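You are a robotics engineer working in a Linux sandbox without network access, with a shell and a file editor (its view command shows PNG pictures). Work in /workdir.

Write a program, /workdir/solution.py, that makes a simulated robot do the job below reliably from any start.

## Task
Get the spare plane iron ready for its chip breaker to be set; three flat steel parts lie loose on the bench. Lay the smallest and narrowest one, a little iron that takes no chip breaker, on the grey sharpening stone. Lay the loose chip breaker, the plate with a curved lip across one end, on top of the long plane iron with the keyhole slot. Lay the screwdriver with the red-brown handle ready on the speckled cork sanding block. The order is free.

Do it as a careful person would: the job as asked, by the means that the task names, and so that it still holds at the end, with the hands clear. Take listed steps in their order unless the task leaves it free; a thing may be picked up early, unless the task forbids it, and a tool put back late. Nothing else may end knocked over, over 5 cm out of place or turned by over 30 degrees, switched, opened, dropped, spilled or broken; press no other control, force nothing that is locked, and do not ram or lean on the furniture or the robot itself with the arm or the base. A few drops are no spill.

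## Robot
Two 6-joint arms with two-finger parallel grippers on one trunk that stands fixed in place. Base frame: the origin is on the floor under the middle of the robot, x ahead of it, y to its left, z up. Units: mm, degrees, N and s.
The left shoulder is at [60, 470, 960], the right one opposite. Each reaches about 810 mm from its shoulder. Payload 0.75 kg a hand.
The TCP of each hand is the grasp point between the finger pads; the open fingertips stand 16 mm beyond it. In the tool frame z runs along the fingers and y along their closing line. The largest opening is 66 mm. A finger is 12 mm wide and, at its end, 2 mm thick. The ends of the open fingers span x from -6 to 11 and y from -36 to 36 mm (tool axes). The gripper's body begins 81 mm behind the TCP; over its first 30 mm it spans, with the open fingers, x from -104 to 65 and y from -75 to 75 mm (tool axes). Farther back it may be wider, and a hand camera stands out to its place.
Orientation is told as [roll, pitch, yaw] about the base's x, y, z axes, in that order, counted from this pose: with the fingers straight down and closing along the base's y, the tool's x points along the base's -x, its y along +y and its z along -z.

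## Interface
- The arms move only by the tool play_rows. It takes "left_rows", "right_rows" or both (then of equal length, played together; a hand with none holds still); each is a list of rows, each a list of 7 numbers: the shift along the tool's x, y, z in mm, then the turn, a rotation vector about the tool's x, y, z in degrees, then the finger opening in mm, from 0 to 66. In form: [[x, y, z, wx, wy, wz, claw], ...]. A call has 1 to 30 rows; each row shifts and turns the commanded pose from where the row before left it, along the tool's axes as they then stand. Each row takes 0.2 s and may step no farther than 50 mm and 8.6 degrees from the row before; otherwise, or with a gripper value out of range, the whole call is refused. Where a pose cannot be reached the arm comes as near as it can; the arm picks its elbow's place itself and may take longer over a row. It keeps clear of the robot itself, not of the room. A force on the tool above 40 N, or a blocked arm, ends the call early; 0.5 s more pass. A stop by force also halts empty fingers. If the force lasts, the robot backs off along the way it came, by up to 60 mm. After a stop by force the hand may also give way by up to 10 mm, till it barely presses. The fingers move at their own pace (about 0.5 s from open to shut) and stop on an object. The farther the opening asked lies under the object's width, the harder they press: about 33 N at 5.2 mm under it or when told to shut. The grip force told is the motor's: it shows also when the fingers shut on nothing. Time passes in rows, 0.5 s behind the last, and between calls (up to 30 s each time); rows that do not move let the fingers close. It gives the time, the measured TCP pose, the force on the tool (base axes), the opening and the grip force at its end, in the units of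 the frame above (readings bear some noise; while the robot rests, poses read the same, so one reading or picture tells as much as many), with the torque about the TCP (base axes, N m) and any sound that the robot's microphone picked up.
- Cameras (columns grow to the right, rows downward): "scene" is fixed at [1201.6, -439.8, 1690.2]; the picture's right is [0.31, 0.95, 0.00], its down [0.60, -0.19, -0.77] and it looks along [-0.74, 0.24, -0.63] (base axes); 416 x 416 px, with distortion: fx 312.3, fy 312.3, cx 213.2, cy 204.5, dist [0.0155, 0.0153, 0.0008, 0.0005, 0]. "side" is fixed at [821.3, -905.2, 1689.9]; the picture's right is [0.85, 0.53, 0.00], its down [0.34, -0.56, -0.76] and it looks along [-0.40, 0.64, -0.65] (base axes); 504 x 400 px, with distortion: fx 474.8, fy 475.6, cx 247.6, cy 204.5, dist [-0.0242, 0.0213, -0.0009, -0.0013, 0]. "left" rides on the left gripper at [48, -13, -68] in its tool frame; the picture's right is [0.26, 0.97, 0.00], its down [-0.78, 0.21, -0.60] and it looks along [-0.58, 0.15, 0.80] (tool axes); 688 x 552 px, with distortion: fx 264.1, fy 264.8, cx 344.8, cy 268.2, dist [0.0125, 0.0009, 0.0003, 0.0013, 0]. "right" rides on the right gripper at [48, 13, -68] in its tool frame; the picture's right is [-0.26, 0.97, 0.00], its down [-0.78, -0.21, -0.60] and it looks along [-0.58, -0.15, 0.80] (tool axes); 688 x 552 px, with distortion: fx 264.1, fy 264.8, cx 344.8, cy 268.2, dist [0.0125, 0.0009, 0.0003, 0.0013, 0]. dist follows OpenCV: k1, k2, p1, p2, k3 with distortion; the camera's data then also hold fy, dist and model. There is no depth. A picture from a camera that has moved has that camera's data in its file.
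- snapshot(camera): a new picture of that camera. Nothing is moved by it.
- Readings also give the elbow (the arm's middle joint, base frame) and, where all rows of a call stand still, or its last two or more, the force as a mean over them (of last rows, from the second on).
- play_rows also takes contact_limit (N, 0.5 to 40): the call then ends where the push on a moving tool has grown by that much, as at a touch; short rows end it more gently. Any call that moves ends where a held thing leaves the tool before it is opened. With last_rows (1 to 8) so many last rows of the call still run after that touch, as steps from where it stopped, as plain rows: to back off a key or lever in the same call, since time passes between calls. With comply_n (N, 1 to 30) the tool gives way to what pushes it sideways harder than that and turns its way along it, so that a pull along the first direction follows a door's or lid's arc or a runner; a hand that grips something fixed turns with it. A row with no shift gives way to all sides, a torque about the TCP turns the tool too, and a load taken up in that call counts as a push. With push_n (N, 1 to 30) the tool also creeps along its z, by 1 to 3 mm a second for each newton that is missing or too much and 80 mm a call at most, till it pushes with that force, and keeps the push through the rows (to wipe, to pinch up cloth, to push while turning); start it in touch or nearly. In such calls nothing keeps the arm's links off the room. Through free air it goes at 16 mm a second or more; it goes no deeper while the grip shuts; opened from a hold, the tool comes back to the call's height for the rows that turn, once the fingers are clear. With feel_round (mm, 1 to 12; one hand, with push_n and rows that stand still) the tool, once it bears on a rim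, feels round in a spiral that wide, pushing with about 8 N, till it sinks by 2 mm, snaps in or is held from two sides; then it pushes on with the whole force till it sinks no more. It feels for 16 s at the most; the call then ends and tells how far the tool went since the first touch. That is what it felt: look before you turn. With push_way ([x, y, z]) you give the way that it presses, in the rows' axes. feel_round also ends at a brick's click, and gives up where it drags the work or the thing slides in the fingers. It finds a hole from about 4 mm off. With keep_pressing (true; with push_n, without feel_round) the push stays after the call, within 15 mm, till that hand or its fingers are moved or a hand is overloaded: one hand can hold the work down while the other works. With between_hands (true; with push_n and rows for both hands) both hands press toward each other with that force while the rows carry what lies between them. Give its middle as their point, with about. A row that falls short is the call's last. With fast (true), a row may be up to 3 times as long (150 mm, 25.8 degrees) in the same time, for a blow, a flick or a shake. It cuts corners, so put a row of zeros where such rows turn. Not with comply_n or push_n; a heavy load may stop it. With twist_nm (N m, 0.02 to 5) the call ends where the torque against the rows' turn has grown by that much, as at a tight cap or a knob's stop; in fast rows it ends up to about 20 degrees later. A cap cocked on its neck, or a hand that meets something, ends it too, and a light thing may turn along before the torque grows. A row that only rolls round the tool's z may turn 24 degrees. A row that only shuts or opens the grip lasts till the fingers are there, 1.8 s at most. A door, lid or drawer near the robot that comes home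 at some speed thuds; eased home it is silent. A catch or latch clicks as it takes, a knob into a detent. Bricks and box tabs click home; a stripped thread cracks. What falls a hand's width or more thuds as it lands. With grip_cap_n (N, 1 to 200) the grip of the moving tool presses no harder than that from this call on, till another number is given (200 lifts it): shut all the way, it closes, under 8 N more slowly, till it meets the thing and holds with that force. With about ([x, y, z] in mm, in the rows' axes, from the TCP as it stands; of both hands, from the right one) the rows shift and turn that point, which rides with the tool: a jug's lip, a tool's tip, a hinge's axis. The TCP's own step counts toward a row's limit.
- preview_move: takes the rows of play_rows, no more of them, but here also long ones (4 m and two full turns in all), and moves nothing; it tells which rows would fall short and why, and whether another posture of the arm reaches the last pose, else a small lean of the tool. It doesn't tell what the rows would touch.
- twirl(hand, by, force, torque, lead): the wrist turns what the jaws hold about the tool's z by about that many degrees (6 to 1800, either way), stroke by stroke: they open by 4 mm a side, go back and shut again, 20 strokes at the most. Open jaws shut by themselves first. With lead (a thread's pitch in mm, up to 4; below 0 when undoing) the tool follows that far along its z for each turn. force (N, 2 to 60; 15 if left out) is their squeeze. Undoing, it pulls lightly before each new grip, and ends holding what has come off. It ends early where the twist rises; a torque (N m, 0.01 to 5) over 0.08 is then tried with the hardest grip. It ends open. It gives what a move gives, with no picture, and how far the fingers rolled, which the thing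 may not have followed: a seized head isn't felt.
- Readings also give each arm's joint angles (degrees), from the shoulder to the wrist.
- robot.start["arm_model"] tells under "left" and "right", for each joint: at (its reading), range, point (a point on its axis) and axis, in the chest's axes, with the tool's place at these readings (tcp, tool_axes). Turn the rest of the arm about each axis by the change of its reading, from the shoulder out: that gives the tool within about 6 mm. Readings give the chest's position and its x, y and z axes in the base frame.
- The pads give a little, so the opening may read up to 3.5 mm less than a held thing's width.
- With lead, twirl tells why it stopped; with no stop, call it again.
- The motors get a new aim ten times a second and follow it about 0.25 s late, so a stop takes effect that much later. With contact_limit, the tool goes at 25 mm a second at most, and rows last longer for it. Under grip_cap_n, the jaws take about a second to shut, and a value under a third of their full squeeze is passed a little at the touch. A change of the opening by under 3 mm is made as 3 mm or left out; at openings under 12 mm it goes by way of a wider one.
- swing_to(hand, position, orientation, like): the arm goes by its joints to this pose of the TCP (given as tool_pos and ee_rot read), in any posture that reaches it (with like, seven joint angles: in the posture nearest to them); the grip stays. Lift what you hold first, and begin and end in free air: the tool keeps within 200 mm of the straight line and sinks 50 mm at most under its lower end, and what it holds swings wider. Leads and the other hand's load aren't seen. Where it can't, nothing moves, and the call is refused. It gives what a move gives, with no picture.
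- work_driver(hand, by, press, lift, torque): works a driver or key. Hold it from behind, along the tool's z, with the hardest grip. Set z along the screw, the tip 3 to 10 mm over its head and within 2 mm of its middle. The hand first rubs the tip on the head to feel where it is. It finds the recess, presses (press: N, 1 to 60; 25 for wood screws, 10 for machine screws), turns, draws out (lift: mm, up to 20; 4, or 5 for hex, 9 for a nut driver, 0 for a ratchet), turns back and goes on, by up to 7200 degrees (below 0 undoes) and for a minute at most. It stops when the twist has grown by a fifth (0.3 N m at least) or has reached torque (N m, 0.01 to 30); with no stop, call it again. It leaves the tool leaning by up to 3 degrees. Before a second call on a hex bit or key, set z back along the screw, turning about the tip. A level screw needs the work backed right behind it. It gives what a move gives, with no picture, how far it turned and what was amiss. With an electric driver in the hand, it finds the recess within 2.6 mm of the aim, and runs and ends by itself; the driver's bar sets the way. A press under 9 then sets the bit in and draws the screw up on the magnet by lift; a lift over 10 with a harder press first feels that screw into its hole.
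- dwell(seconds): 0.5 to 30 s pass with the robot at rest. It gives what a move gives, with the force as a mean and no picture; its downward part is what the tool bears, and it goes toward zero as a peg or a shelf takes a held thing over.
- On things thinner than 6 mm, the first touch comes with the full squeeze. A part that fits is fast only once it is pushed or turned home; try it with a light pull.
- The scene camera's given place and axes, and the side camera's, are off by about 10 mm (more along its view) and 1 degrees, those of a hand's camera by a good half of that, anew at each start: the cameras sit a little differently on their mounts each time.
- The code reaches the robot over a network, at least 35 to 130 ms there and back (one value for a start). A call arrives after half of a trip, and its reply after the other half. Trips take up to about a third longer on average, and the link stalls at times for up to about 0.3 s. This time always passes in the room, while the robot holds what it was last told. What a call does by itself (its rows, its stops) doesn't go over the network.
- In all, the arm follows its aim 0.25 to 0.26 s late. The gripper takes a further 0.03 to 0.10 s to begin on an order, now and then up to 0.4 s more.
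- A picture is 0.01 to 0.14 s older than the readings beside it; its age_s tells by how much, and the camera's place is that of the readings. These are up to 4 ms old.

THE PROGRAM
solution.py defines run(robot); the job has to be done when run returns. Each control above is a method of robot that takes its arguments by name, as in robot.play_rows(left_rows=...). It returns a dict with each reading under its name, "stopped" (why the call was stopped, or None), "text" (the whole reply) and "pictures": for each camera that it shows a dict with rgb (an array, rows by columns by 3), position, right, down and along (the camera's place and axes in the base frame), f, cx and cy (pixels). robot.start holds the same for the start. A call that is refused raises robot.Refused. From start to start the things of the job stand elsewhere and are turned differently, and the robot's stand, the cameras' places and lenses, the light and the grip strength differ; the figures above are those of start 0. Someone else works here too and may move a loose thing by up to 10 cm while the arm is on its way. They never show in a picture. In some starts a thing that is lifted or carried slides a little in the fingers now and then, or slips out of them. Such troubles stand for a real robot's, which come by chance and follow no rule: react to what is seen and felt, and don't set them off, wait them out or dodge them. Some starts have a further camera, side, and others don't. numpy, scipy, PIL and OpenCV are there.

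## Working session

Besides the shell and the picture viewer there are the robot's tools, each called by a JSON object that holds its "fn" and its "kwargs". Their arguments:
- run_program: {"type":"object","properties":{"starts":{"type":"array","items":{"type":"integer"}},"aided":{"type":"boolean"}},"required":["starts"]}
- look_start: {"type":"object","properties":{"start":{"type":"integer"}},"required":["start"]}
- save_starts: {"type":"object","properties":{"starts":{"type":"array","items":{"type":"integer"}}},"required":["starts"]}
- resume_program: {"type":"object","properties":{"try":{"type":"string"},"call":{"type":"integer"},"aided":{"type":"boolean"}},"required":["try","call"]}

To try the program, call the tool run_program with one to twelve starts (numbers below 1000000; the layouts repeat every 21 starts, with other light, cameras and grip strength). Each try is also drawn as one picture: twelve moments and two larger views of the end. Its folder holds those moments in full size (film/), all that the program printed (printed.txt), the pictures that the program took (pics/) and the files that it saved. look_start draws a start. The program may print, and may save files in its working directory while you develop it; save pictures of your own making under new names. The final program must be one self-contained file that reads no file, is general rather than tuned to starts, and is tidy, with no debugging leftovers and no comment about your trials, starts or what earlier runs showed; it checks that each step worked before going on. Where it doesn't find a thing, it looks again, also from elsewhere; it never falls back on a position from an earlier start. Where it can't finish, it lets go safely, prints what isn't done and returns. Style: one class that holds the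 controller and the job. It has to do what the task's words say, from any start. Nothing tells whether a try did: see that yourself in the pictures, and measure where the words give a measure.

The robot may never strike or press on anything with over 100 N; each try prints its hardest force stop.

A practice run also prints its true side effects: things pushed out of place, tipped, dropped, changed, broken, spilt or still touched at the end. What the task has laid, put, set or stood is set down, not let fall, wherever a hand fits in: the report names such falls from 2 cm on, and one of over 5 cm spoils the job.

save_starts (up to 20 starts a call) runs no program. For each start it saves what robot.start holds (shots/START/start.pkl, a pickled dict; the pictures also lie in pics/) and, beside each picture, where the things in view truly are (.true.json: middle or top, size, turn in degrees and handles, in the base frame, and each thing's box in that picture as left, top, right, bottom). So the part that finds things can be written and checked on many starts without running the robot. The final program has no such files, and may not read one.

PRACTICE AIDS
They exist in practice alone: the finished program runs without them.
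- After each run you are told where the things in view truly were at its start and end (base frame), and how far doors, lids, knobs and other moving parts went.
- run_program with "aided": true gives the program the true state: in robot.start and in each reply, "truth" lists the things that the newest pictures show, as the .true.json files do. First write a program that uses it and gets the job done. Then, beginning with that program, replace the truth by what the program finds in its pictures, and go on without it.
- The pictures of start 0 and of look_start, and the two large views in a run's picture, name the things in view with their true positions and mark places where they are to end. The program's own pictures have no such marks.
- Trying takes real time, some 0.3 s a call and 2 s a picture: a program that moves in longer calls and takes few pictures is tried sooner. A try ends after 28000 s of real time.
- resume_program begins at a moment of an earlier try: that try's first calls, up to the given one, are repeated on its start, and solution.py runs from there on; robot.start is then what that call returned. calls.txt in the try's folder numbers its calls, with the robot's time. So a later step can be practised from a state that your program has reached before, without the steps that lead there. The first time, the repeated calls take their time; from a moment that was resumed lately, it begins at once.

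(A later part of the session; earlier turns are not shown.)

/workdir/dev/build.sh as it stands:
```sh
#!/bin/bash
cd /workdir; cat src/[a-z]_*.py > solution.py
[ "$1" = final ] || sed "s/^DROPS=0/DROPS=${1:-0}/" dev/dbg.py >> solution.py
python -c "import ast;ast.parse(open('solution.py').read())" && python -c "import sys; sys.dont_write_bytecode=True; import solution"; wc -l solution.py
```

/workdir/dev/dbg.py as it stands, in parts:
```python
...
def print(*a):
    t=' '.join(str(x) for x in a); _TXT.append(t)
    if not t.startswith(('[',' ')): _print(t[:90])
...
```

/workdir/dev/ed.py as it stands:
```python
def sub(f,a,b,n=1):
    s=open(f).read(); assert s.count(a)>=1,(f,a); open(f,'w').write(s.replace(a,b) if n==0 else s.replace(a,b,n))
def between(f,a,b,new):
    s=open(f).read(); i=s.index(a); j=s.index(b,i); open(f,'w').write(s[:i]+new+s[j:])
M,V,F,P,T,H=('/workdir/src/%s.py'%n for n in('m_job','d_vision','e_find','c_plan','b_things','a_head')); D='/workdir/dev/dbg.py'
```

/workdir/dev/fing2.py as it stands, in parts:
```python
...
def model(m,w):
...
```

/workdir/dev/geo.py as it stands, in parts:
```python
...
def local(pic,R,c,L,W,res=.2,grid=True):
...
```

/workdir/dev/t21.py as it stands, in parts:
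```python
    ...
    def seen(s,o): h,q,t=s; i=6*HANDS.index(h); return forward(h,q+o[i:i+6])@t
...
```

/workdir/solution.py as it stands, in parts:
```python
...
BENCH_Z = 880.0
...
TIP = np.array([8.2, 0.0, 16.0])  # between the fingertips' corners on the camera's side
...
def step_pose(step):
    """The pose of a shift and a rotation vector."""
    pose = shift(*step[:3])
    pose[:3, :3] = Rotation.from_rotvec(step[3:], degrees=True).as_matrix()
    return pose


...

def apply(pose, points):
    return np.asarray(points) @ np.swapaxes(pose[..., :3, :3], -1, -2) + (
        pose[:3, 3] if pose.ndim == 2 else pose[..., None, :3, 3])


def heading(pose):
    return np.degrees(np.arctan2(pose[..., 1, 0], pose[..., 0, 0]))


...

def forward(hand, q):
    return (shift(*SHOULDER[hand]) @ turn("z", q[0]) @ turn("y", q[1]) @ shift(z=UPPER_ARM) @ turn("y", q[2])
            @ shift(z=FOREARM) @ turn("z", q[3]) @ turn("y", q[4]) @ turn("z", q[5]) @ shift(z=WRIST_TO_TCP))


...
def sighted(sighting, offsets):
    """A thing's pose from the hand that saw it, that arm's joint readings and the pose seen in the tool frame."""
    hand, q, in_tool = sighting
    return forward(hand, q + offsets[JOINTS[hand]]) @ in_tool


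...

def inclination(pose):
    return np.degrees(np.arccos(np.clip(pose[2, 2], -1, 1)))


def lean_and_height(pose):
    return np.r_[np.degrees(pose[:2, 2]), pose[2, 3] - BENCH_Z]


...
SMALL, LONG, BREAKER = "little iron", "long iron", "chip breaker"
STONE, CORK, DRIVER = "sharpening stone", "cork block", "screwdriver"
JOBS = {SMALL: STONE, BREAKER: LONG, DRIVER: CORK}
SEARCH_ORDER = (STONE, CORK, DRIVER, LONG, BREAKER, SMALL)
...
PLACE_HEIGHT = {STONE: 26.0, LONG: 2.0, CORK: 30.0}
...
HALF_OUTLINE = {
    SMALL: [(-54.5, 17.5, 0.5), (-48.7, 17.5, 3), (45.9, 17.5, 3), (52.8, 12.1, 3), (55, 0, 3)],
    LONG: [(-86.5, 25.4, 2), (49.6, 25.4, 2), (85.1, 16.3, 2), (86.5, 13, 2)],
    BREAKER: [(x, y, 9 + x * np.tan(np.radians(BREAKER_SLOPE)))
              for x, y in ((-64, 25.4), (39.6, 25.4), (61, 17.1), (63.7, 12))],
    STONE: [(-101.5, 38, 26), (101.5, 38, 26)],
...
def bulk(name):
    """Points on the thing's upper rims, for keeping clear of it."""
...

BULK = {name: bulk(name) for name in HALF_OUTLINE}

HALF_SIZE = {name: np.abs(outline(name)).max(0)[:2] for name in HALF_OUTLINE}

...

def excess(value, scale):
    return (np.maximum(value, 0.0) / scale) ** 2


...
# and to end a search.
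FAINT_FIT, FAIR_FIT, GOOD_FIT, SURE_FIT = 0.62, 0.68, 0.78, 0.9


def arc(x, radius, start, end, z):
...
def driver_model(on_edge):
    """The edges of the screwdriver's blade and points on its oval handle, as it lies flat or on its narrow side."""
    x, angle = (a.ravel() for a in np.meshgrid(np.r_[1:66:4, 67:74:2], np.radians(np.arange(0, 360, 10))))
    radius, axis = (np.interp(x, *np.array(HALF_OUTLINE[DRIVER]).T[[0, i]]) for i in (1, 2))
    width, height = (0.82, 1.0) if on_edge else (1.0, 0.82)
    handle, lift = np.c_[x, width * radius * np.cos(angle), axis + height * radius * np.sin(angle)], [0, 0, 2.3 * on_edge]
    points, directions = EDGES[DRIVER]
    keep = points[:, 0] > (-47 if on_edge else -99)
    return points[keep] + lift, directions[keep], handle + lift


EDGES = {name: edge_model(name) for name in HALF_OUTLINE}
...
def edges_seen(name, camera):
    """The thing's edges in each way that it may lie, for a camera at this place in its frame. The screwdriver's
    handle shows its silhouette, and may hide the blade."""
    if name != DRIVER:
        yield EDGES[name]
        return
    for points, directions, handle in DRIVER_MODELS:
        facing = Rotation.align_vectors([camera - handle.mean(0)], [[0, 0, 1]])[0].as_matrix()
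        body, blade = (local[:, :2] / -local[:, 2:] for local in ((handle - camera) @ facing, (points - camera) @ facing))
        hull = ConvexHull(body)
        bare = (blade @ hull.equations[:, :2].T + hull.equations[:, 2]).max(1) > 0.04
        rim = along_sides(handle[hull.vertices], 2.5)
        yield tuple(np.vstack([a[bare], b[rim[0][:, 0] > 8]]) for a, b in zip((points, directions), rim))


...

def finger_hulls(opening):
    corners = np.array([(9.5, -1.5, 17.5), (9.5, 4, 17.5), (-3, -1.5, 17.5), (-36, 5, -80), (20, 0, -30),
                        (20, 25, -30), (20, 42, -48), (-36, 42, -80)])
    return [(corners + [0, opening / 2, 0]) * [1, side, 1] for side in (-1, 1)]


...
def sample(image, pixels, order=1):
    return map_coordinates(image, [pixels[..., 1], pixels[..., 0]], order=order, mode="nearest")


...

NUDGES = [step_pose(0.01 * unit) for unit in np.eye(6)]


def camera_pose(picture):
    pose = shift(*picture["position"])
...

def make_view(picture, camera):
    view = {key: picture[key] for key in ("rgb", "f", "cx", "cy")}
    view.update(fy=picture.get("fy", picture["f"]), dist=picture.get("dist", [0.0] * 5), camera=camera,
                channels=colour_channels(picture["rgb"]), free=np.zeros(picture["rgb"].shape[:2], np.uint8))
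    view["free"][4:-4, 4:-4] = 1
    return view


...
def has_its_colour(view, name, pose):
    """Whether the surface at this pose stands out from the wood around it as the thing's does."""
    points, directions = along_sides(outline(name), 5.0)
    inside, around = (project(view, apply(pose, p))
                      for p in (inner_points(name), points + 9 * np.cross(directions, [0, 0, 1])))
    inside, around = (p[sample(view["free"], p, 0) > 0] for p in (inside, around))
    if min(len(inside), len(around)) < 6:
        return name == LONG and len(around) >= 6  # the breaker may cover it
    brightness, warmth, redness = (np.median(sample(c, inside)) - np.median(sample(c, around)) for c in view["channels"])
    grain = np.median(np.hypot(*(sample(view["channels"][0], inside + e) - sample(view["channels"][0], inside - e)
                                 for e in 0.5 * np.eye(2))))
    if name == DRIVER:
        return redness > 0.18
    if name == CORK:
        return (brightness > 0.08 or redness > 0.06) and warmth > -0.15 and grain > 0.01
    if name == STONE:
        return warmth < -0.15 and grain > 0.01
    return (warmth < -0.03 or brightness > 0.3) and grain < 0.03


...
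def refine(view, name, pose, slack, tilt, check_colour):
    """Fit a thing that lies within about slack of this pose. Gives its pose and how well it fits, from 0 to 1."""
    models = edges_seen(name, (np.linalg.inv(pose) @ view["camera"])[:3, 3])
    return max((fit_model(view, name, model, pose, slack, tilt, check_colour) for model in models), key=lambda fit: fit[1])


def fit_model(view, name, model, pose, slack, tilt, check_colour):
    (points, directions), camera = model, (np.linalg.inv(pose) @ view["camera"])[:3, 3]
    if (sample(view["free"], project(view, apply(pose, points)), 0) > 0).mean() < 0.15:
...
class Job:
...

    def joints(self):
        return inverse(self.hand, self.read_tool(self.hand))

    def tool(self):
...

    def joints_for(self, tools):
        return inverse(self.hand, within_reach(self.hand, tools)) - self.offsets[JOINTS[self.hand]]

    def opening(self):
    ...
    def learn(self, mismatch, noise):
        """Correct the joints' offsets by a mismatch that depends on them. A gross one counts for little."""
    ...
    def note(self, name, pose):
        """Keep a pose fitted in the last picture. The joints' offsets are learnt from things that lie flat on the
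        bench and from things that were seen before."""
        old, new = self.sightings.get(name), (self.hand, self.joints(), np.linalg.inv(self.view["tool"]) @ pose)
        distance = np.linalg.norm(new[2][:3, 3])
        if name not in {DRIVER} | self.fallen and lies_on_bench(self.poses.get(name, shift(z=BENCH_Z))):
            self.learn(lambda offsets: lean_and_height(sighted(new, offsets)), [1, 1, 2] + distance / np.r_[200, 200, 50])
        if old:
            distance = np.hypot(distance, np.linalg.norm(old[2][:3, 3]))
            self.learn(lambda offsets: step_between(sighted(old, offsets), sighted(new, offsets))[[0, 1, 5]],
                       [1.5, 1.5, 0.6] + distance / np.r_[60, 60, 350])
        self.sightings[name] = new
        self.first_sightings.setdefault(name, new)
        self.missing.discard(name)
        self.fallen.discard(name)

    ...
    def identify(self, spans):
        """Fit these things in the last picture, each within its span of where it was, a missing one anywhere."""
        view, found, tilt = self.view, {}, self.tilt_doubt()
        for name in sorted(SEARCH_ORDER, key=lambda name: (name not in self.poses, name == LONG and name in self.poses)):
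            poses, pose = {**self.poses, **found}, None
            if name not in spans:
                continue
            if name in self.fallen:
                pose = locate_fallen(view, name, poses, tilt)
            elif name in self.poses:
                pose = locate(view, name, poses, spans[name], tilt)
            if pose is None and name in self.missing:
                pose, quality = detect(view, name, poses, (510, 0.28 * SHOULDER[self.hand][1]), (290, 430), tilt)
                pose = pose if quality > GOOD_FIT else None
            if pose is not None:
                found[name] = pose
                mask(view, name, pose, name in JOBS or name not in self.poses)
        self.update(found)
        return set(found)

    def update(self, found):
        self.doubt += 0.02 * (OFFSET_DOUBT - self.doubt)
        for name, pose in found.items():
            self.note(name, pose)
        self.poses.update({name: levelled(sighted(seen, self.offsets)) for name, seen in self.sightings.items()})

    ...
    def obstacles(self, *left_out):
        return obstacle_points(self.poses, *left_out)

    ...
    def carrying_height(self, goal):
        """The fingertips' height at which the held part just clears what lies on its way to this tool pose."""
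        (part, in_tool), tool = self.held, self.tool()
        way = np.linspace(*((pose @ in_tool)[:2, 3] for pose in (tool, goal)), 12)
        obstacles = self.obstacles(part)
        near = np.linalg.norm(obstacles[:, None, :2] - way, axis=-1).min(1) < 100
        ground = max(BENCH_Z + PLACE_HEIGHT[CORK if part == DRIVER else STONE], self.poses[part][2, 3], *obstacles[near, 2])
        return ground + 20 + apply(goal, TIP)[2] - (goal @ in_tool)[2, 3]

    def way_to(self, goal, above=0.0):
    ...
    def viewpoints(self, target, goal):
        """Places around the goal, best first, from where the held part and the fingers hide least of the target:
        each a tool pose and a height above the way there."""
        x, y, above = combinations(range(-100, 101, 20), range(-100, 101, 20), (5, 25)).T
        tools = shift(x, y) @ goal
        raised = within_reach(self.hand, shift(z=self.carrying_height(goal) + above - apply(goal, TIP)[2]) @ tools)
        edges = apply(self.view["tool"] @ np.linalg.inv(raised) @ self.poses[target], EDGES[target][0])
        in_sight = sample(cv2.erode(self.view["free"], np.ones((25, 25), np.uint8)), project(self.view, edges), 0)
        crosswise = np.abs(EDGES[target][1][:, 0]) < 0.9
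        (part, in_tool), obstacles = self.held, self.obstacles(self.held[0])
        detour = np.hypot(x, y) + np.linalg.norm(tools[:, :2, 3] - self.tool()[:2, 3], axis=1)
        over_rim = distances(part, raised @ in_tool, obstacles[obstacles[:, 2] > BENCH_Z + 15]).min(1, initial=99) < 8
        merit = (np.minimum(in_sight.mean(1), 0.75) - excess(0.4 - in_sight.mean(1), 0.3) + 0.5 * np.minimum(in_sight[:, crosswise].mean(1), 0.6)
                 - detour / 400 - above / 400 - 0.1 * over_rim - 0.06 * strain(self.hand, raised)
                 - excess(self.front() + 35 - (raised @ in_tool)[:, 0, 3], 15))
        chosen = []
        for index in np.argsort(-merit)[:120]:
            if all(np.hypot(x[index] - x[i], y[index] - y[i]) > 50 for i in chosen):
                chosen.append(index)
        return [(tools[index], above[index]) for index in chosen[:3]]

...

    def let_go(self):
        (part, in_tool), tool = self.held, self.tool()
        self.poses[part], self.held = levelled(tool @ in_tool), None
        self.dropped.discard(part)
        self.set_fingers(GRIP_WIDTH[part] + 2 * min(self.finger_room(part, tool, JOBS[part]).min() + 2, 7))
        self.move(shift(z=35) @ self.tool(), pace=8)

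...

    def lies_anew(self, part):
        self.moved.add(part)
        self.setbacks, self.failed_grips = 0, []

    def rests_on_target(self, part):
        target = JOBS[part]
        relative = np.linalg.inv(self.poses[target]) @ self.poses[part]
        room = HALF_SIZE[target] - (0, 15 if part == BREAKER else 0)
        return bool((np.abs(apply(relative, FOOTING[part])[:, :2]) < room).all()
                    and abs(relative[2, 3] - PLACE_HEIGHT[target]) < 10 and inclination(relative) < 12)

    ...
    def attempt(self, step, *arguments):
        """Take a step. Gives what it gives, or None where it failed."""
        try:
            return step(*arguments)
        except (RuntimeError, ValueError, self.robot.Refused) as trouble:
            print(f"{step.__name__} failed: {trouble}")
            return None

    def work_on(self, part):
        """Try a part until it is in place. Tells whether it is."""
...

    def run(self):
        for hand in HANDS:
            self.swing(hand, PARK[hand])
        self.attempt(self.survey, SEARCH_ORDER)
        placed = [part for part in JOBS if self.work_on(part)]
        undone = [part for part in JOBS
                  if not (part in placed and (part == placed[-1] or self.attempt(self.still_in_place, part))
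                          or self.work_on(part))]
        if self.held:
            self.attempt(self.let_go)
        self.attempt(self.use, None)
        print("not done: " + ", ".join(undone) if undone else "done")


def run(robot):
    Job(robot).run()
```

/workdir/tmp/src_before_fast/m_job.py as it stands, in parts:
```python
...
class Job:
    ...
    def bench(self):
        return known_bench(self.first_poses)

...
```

```bash
cd /workdir && cat > tmp/tidy1.py <<'E'
import sys; sys.path.insert(0,'/workdir/dev')
from ed import *
# spacing at joins
for f in (T,P,V):
    s=open(f).read().lstrip('\n'); open(f,'w').write('\n\n'+s)
s=open(F).read().lstrip('\n'); open(F,'w').write('\n\n# ---------------------------------------------------------------- finding things\n\n'+s)
sub(V,'''    handle, lift = np.c_[x, width * radius * np.cos(angle), axis + height * radius * np.sin(angle)], [0, 0, 2.3 * on_edge]
''','''    handle = np.c_[x, width * radius * np.cos(angle), axis + height * radius * np.sin(angle)]
    lift = [0, 0, 2.3 * on_edge]
''')
sub(V,'''        body, blade = (local[:, :2] / -local[:, 2:] for local in ((handle - camera) @ facing, (points - camera) @ facing))
''','''        body, blade = (local[:, :2] / -local[:, 2:] for local in ((p - camera) @ facing for p in (handle, points)))
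''')
sub(F,'''    brightness, warmth, redness = (np.median(sample(c, inside)) - np.median(sample(c, around)) for c in view["channels"])
''','''    brightness, warmth, redness = (np.median(sample(channel, inside)) - np.median(sample(channel, around))
                                   for channel in view["channels"])
''')
sub(F,'''    return max((fit_model(view, name, model, pose, slack, tilt, check_colour) for model in models), key=lambda fit: fit[1])


def fit_model(view, name, model, pose, slack, tilt, check_colour):
''','''    fits = [fit_model(view, name, model, pose, slack, tilt, check_colour) for model in models]
    return max(fits, key=lambda fit: fit[1])


def fit_model(view, name, model, pose, slack, tilt, check_colour):
    """Fit one edge model. It counts only if enough of it is in sight, both lengthwise and crosswise."""
''')
sub(M,'''            self.learn(lambda offsets: lean_and_height(sighted(new, offsets)), [1, 1, 2] + distance / np.r_[200, 200, 50])
''','''            self.learn(lambda offsets: lean_and_height(sighted(new, offsets)),
                       [1, 1, 2] + distance / np.r_[200, 200, 50])
''')
sub(M,'''        for name in sorted(SEARCH_ORDER, key=lambda name: (name not in self.poses, name == LONG and name in self.poses)):
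            poses, pose = {**self.poses, **found}, None
            if name not in spans:
                continue
''','''        known = sorted((name for name in SEARCH_ORDER if name in self.poses), key=lambda name: name == LONG)
        for name in known + [name for name in SEARCH_ORDER if name not in known]:
            if name not in spans:
                continue
            poses, pose = {**self.poses, **found}, None
''')
sub(M,'''        ground = max(BENCH_Z + PLACE_HEIGHT[CORK if part == DRIVER else STONE], self.poses[part][2, 3], *obstacles[near, 2])
        return ground + 20 + apply(goal, TIP)[2] - (goal @ in_tool)[2, 3]
''','''        lowest = BENCH_Z + PLACE_HEIGHT[CORK if part == DRIVER else STONE]
        ground = max(lowest, self.poses[part][2, 3], *obstacles[near, 2])
        return ground + 20 + apply(goal, TIP)[2] - (goal @ in_tool)[2, 3]
''')
sub(M,'''        crosswise = np.abs(EDGES[target][1][:, 0]) < 0.9
        (part, in_tool), obstacles''','''        all_edges, ends = in_sight.mean(1), in_sight[:, np.abs(EDGES[target][1][:, 0]) < 0.9].mean(1)
        (part, in_tool), obstacles''')
sub(M,'''        merit = (np.minimum(in_sight.mean(1), 0.75) - excess(0.4 - in_sight.mean(1), 0.3) + 0.5 * np.minimum(in_sight[:, crosswise].mean(1), 0.6)
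''','''        merit = (np.minimum(all_edges, 0.75) - excess(0.4 - all_edges, 0.3) + 0.5 * np.minimum(ends, 0.6)
''')
# short docstrings
sub(H,'def apply(pose, points):\n','def apply(pose, points):\n    """Points moved by one pose, or by each of many."""\n')
sub(H,'def heading(pose):\n','def heading(pose):\n    """The direction of a pose\'s x, seen from above."""\n')
sub(H,'def forward(hand, q):\n','def forward(hand, q):\n    """The tool pose at these joint angles."""\n')
sub(H,'def inclination(pose):\n','def inclination(pose):\n    """How far a pose\'s z leans from the vertical."""\n')
sub(H,'def lean_and_height(pose):\n','def lean_and_height(pose):\n    """Three measures that are 0 for a thing that lies flat on the bench."""\n')
sub(P,'def excess(value, scale):\n','def excess(value, scale):\n    """A cost that is 0 up to a value of 0, and 1 at scale."""\n')
sub(V,'def finger_hulls(opening):\n','def finger_hulls(opening):\n    """Points that enclose each finger, in the tool frame."""\n')
sub(V,'def make_view(picture, camera):\n','def make_view(picture, camera):\n    """A picture with its camera\'s pose and lens, its colour channels and a mask of what is free to look at."""\n')
sub(V,'''NUDGES = [step_pose(0.01 * unit) for unit in np.eye(6)]


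''','')
sub(V,'''FAINT_FIT, FAIR_FIT, GOOD_FIT, SURE_FIT = 0.62, 0.68, 0.78, 0.9
''','''FAINT_FIT, FAIR_FIT, GOOD_FIT, SURE_FIT = 0.62, 0.68, 0.78, 0.9
NUDGES = [step_pose(0.01 * unit) for unit in np.eye(6)]
''')
sub(T,'''BULK = {name: bulk(name) for name in HALF_OUTLINE}

HALF''','''BULK = {name: bulk(name) for name in HALF_OUTLINE}
HALF''')
sub(M,'''    def joints(self):
''','''    def joints(self):
        """The working arm's joint angles as read."""
''')
sub(M,'''    def joints_for(self, tools):
''','''    def joints_for(self, tools):
        """The joint readings at which the tool truly has these poses."""
''')
sub(M,'''    def update(self, found):
''','''    def update(self, found):
        """Take in the poses found in the last picture. The joints' offsets drift, so some doubt comes back."""
''')
sub(M,'''    def let_go(self):
''','''    def let_go(self):
        """Open the fingers as far as there is room, and lift them clear."""
''')
sub(M,'''    def lies_anew(self, part):
''','''    def lies_anew(self, part):
        """Forget the setbacks with a part that now lies elsewhere."""
''')
sub(M,'''    def rests_on_target(self, part):
''','''    def rests_on_target(self, part):
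        """Whether a part lies level on its target's top, as both were last seen."""
''')
sub(M,'''    def run(self):
''','''    def run(self):
        """Lay the three parts, make sure that they still lie so, and park the hands."""
''')
sub(M,'''        undone = [part for part in JOBS
                  if not (part in placed and (part == placed[-1] or self.attempt(self.still_in_place, part))
                          or self.work_on(part))]
''','''        undone = []
        for part in JOBS:
            in_place = part in placed and (part == placed[-1] or self.attempt(self.still_in_place, part))
            if not (in_place or self.work_on(part)):
                undone.append(part)
''')
E
python tmp/tidy1.py && dev/build.sh final && awk 'length>120{print FILENAME": "FNR": "length}' solution.py; grep -n -B3 -A2 '^# -----' solution.py | head -70
```

```text
1471 solution.py
31-FULL_OPENING = 66.0
32-
33-
34:# ---------------------------------------------------------------- poses and kinematics
35-
36-def shift(x=0.0, y=0.0, z=0.0):
--
194-    return inclination(pose) < 1 and pose[2, 3] < BENCH_Z + 14
195-
196-
197:# ---------------------------------------------------------------- the things
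198-
199-SMALL, LONG, BREAKER = "little iron", "long iron", "chip breaker"
--
295-    return flat @ shift(z=height) @ turn("y", -np.degrees(np.arctan(along))) @ turn("x", np.degrees(np.arctan(across)))
296-
297-
298:# ---------------------------------------------------------------- planning
299-
300-def grip_pose(part, side, tilt, offset):
--
492-    return shifts[np.unravel_index(cost.argmin(), cost.shape)]
493-
494-
495:# ---------------------------------------------------------------- seeing
496-
497-# The share of edge points that has to fit: where a thing is expected on another or on the bench, anywhere else,
--
705-
706-
707-
708:# ---------------------------------------------------------------- finding things
709-
710-def inner_points(name):
--
891-    return (sample(view["free"], project(view, apply(pose, BULK[name])), 0) > 0).mean()
892-
893-
894:# ---------------------------------------------------------------- the controller and the job
895-
896-# Where the left hand looks from (the right one opposite): x, y, height over the bench, turn inward and tilt.
```

```bash
cd /workdir && python - <<'E'
f='/workdir/src/d_vision.py'; s=open(f).read().rstrip('\n')+'\n'; open(f,'w').write(s)
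E
dev/build.sh final && python - <<'E'
import re
s=open('/workdir/solution.py').read()
print(len(re.findall(r'\n{4,}',s)), [i+1 for i,l in enumerate(s.split('\n')) if l!=l.rstrip()])
E
md5sum solution.py
```

```text
1470 solution.py
0 []
d97118d697b23c3b66a8c9dbe970cae2  solution.py
```

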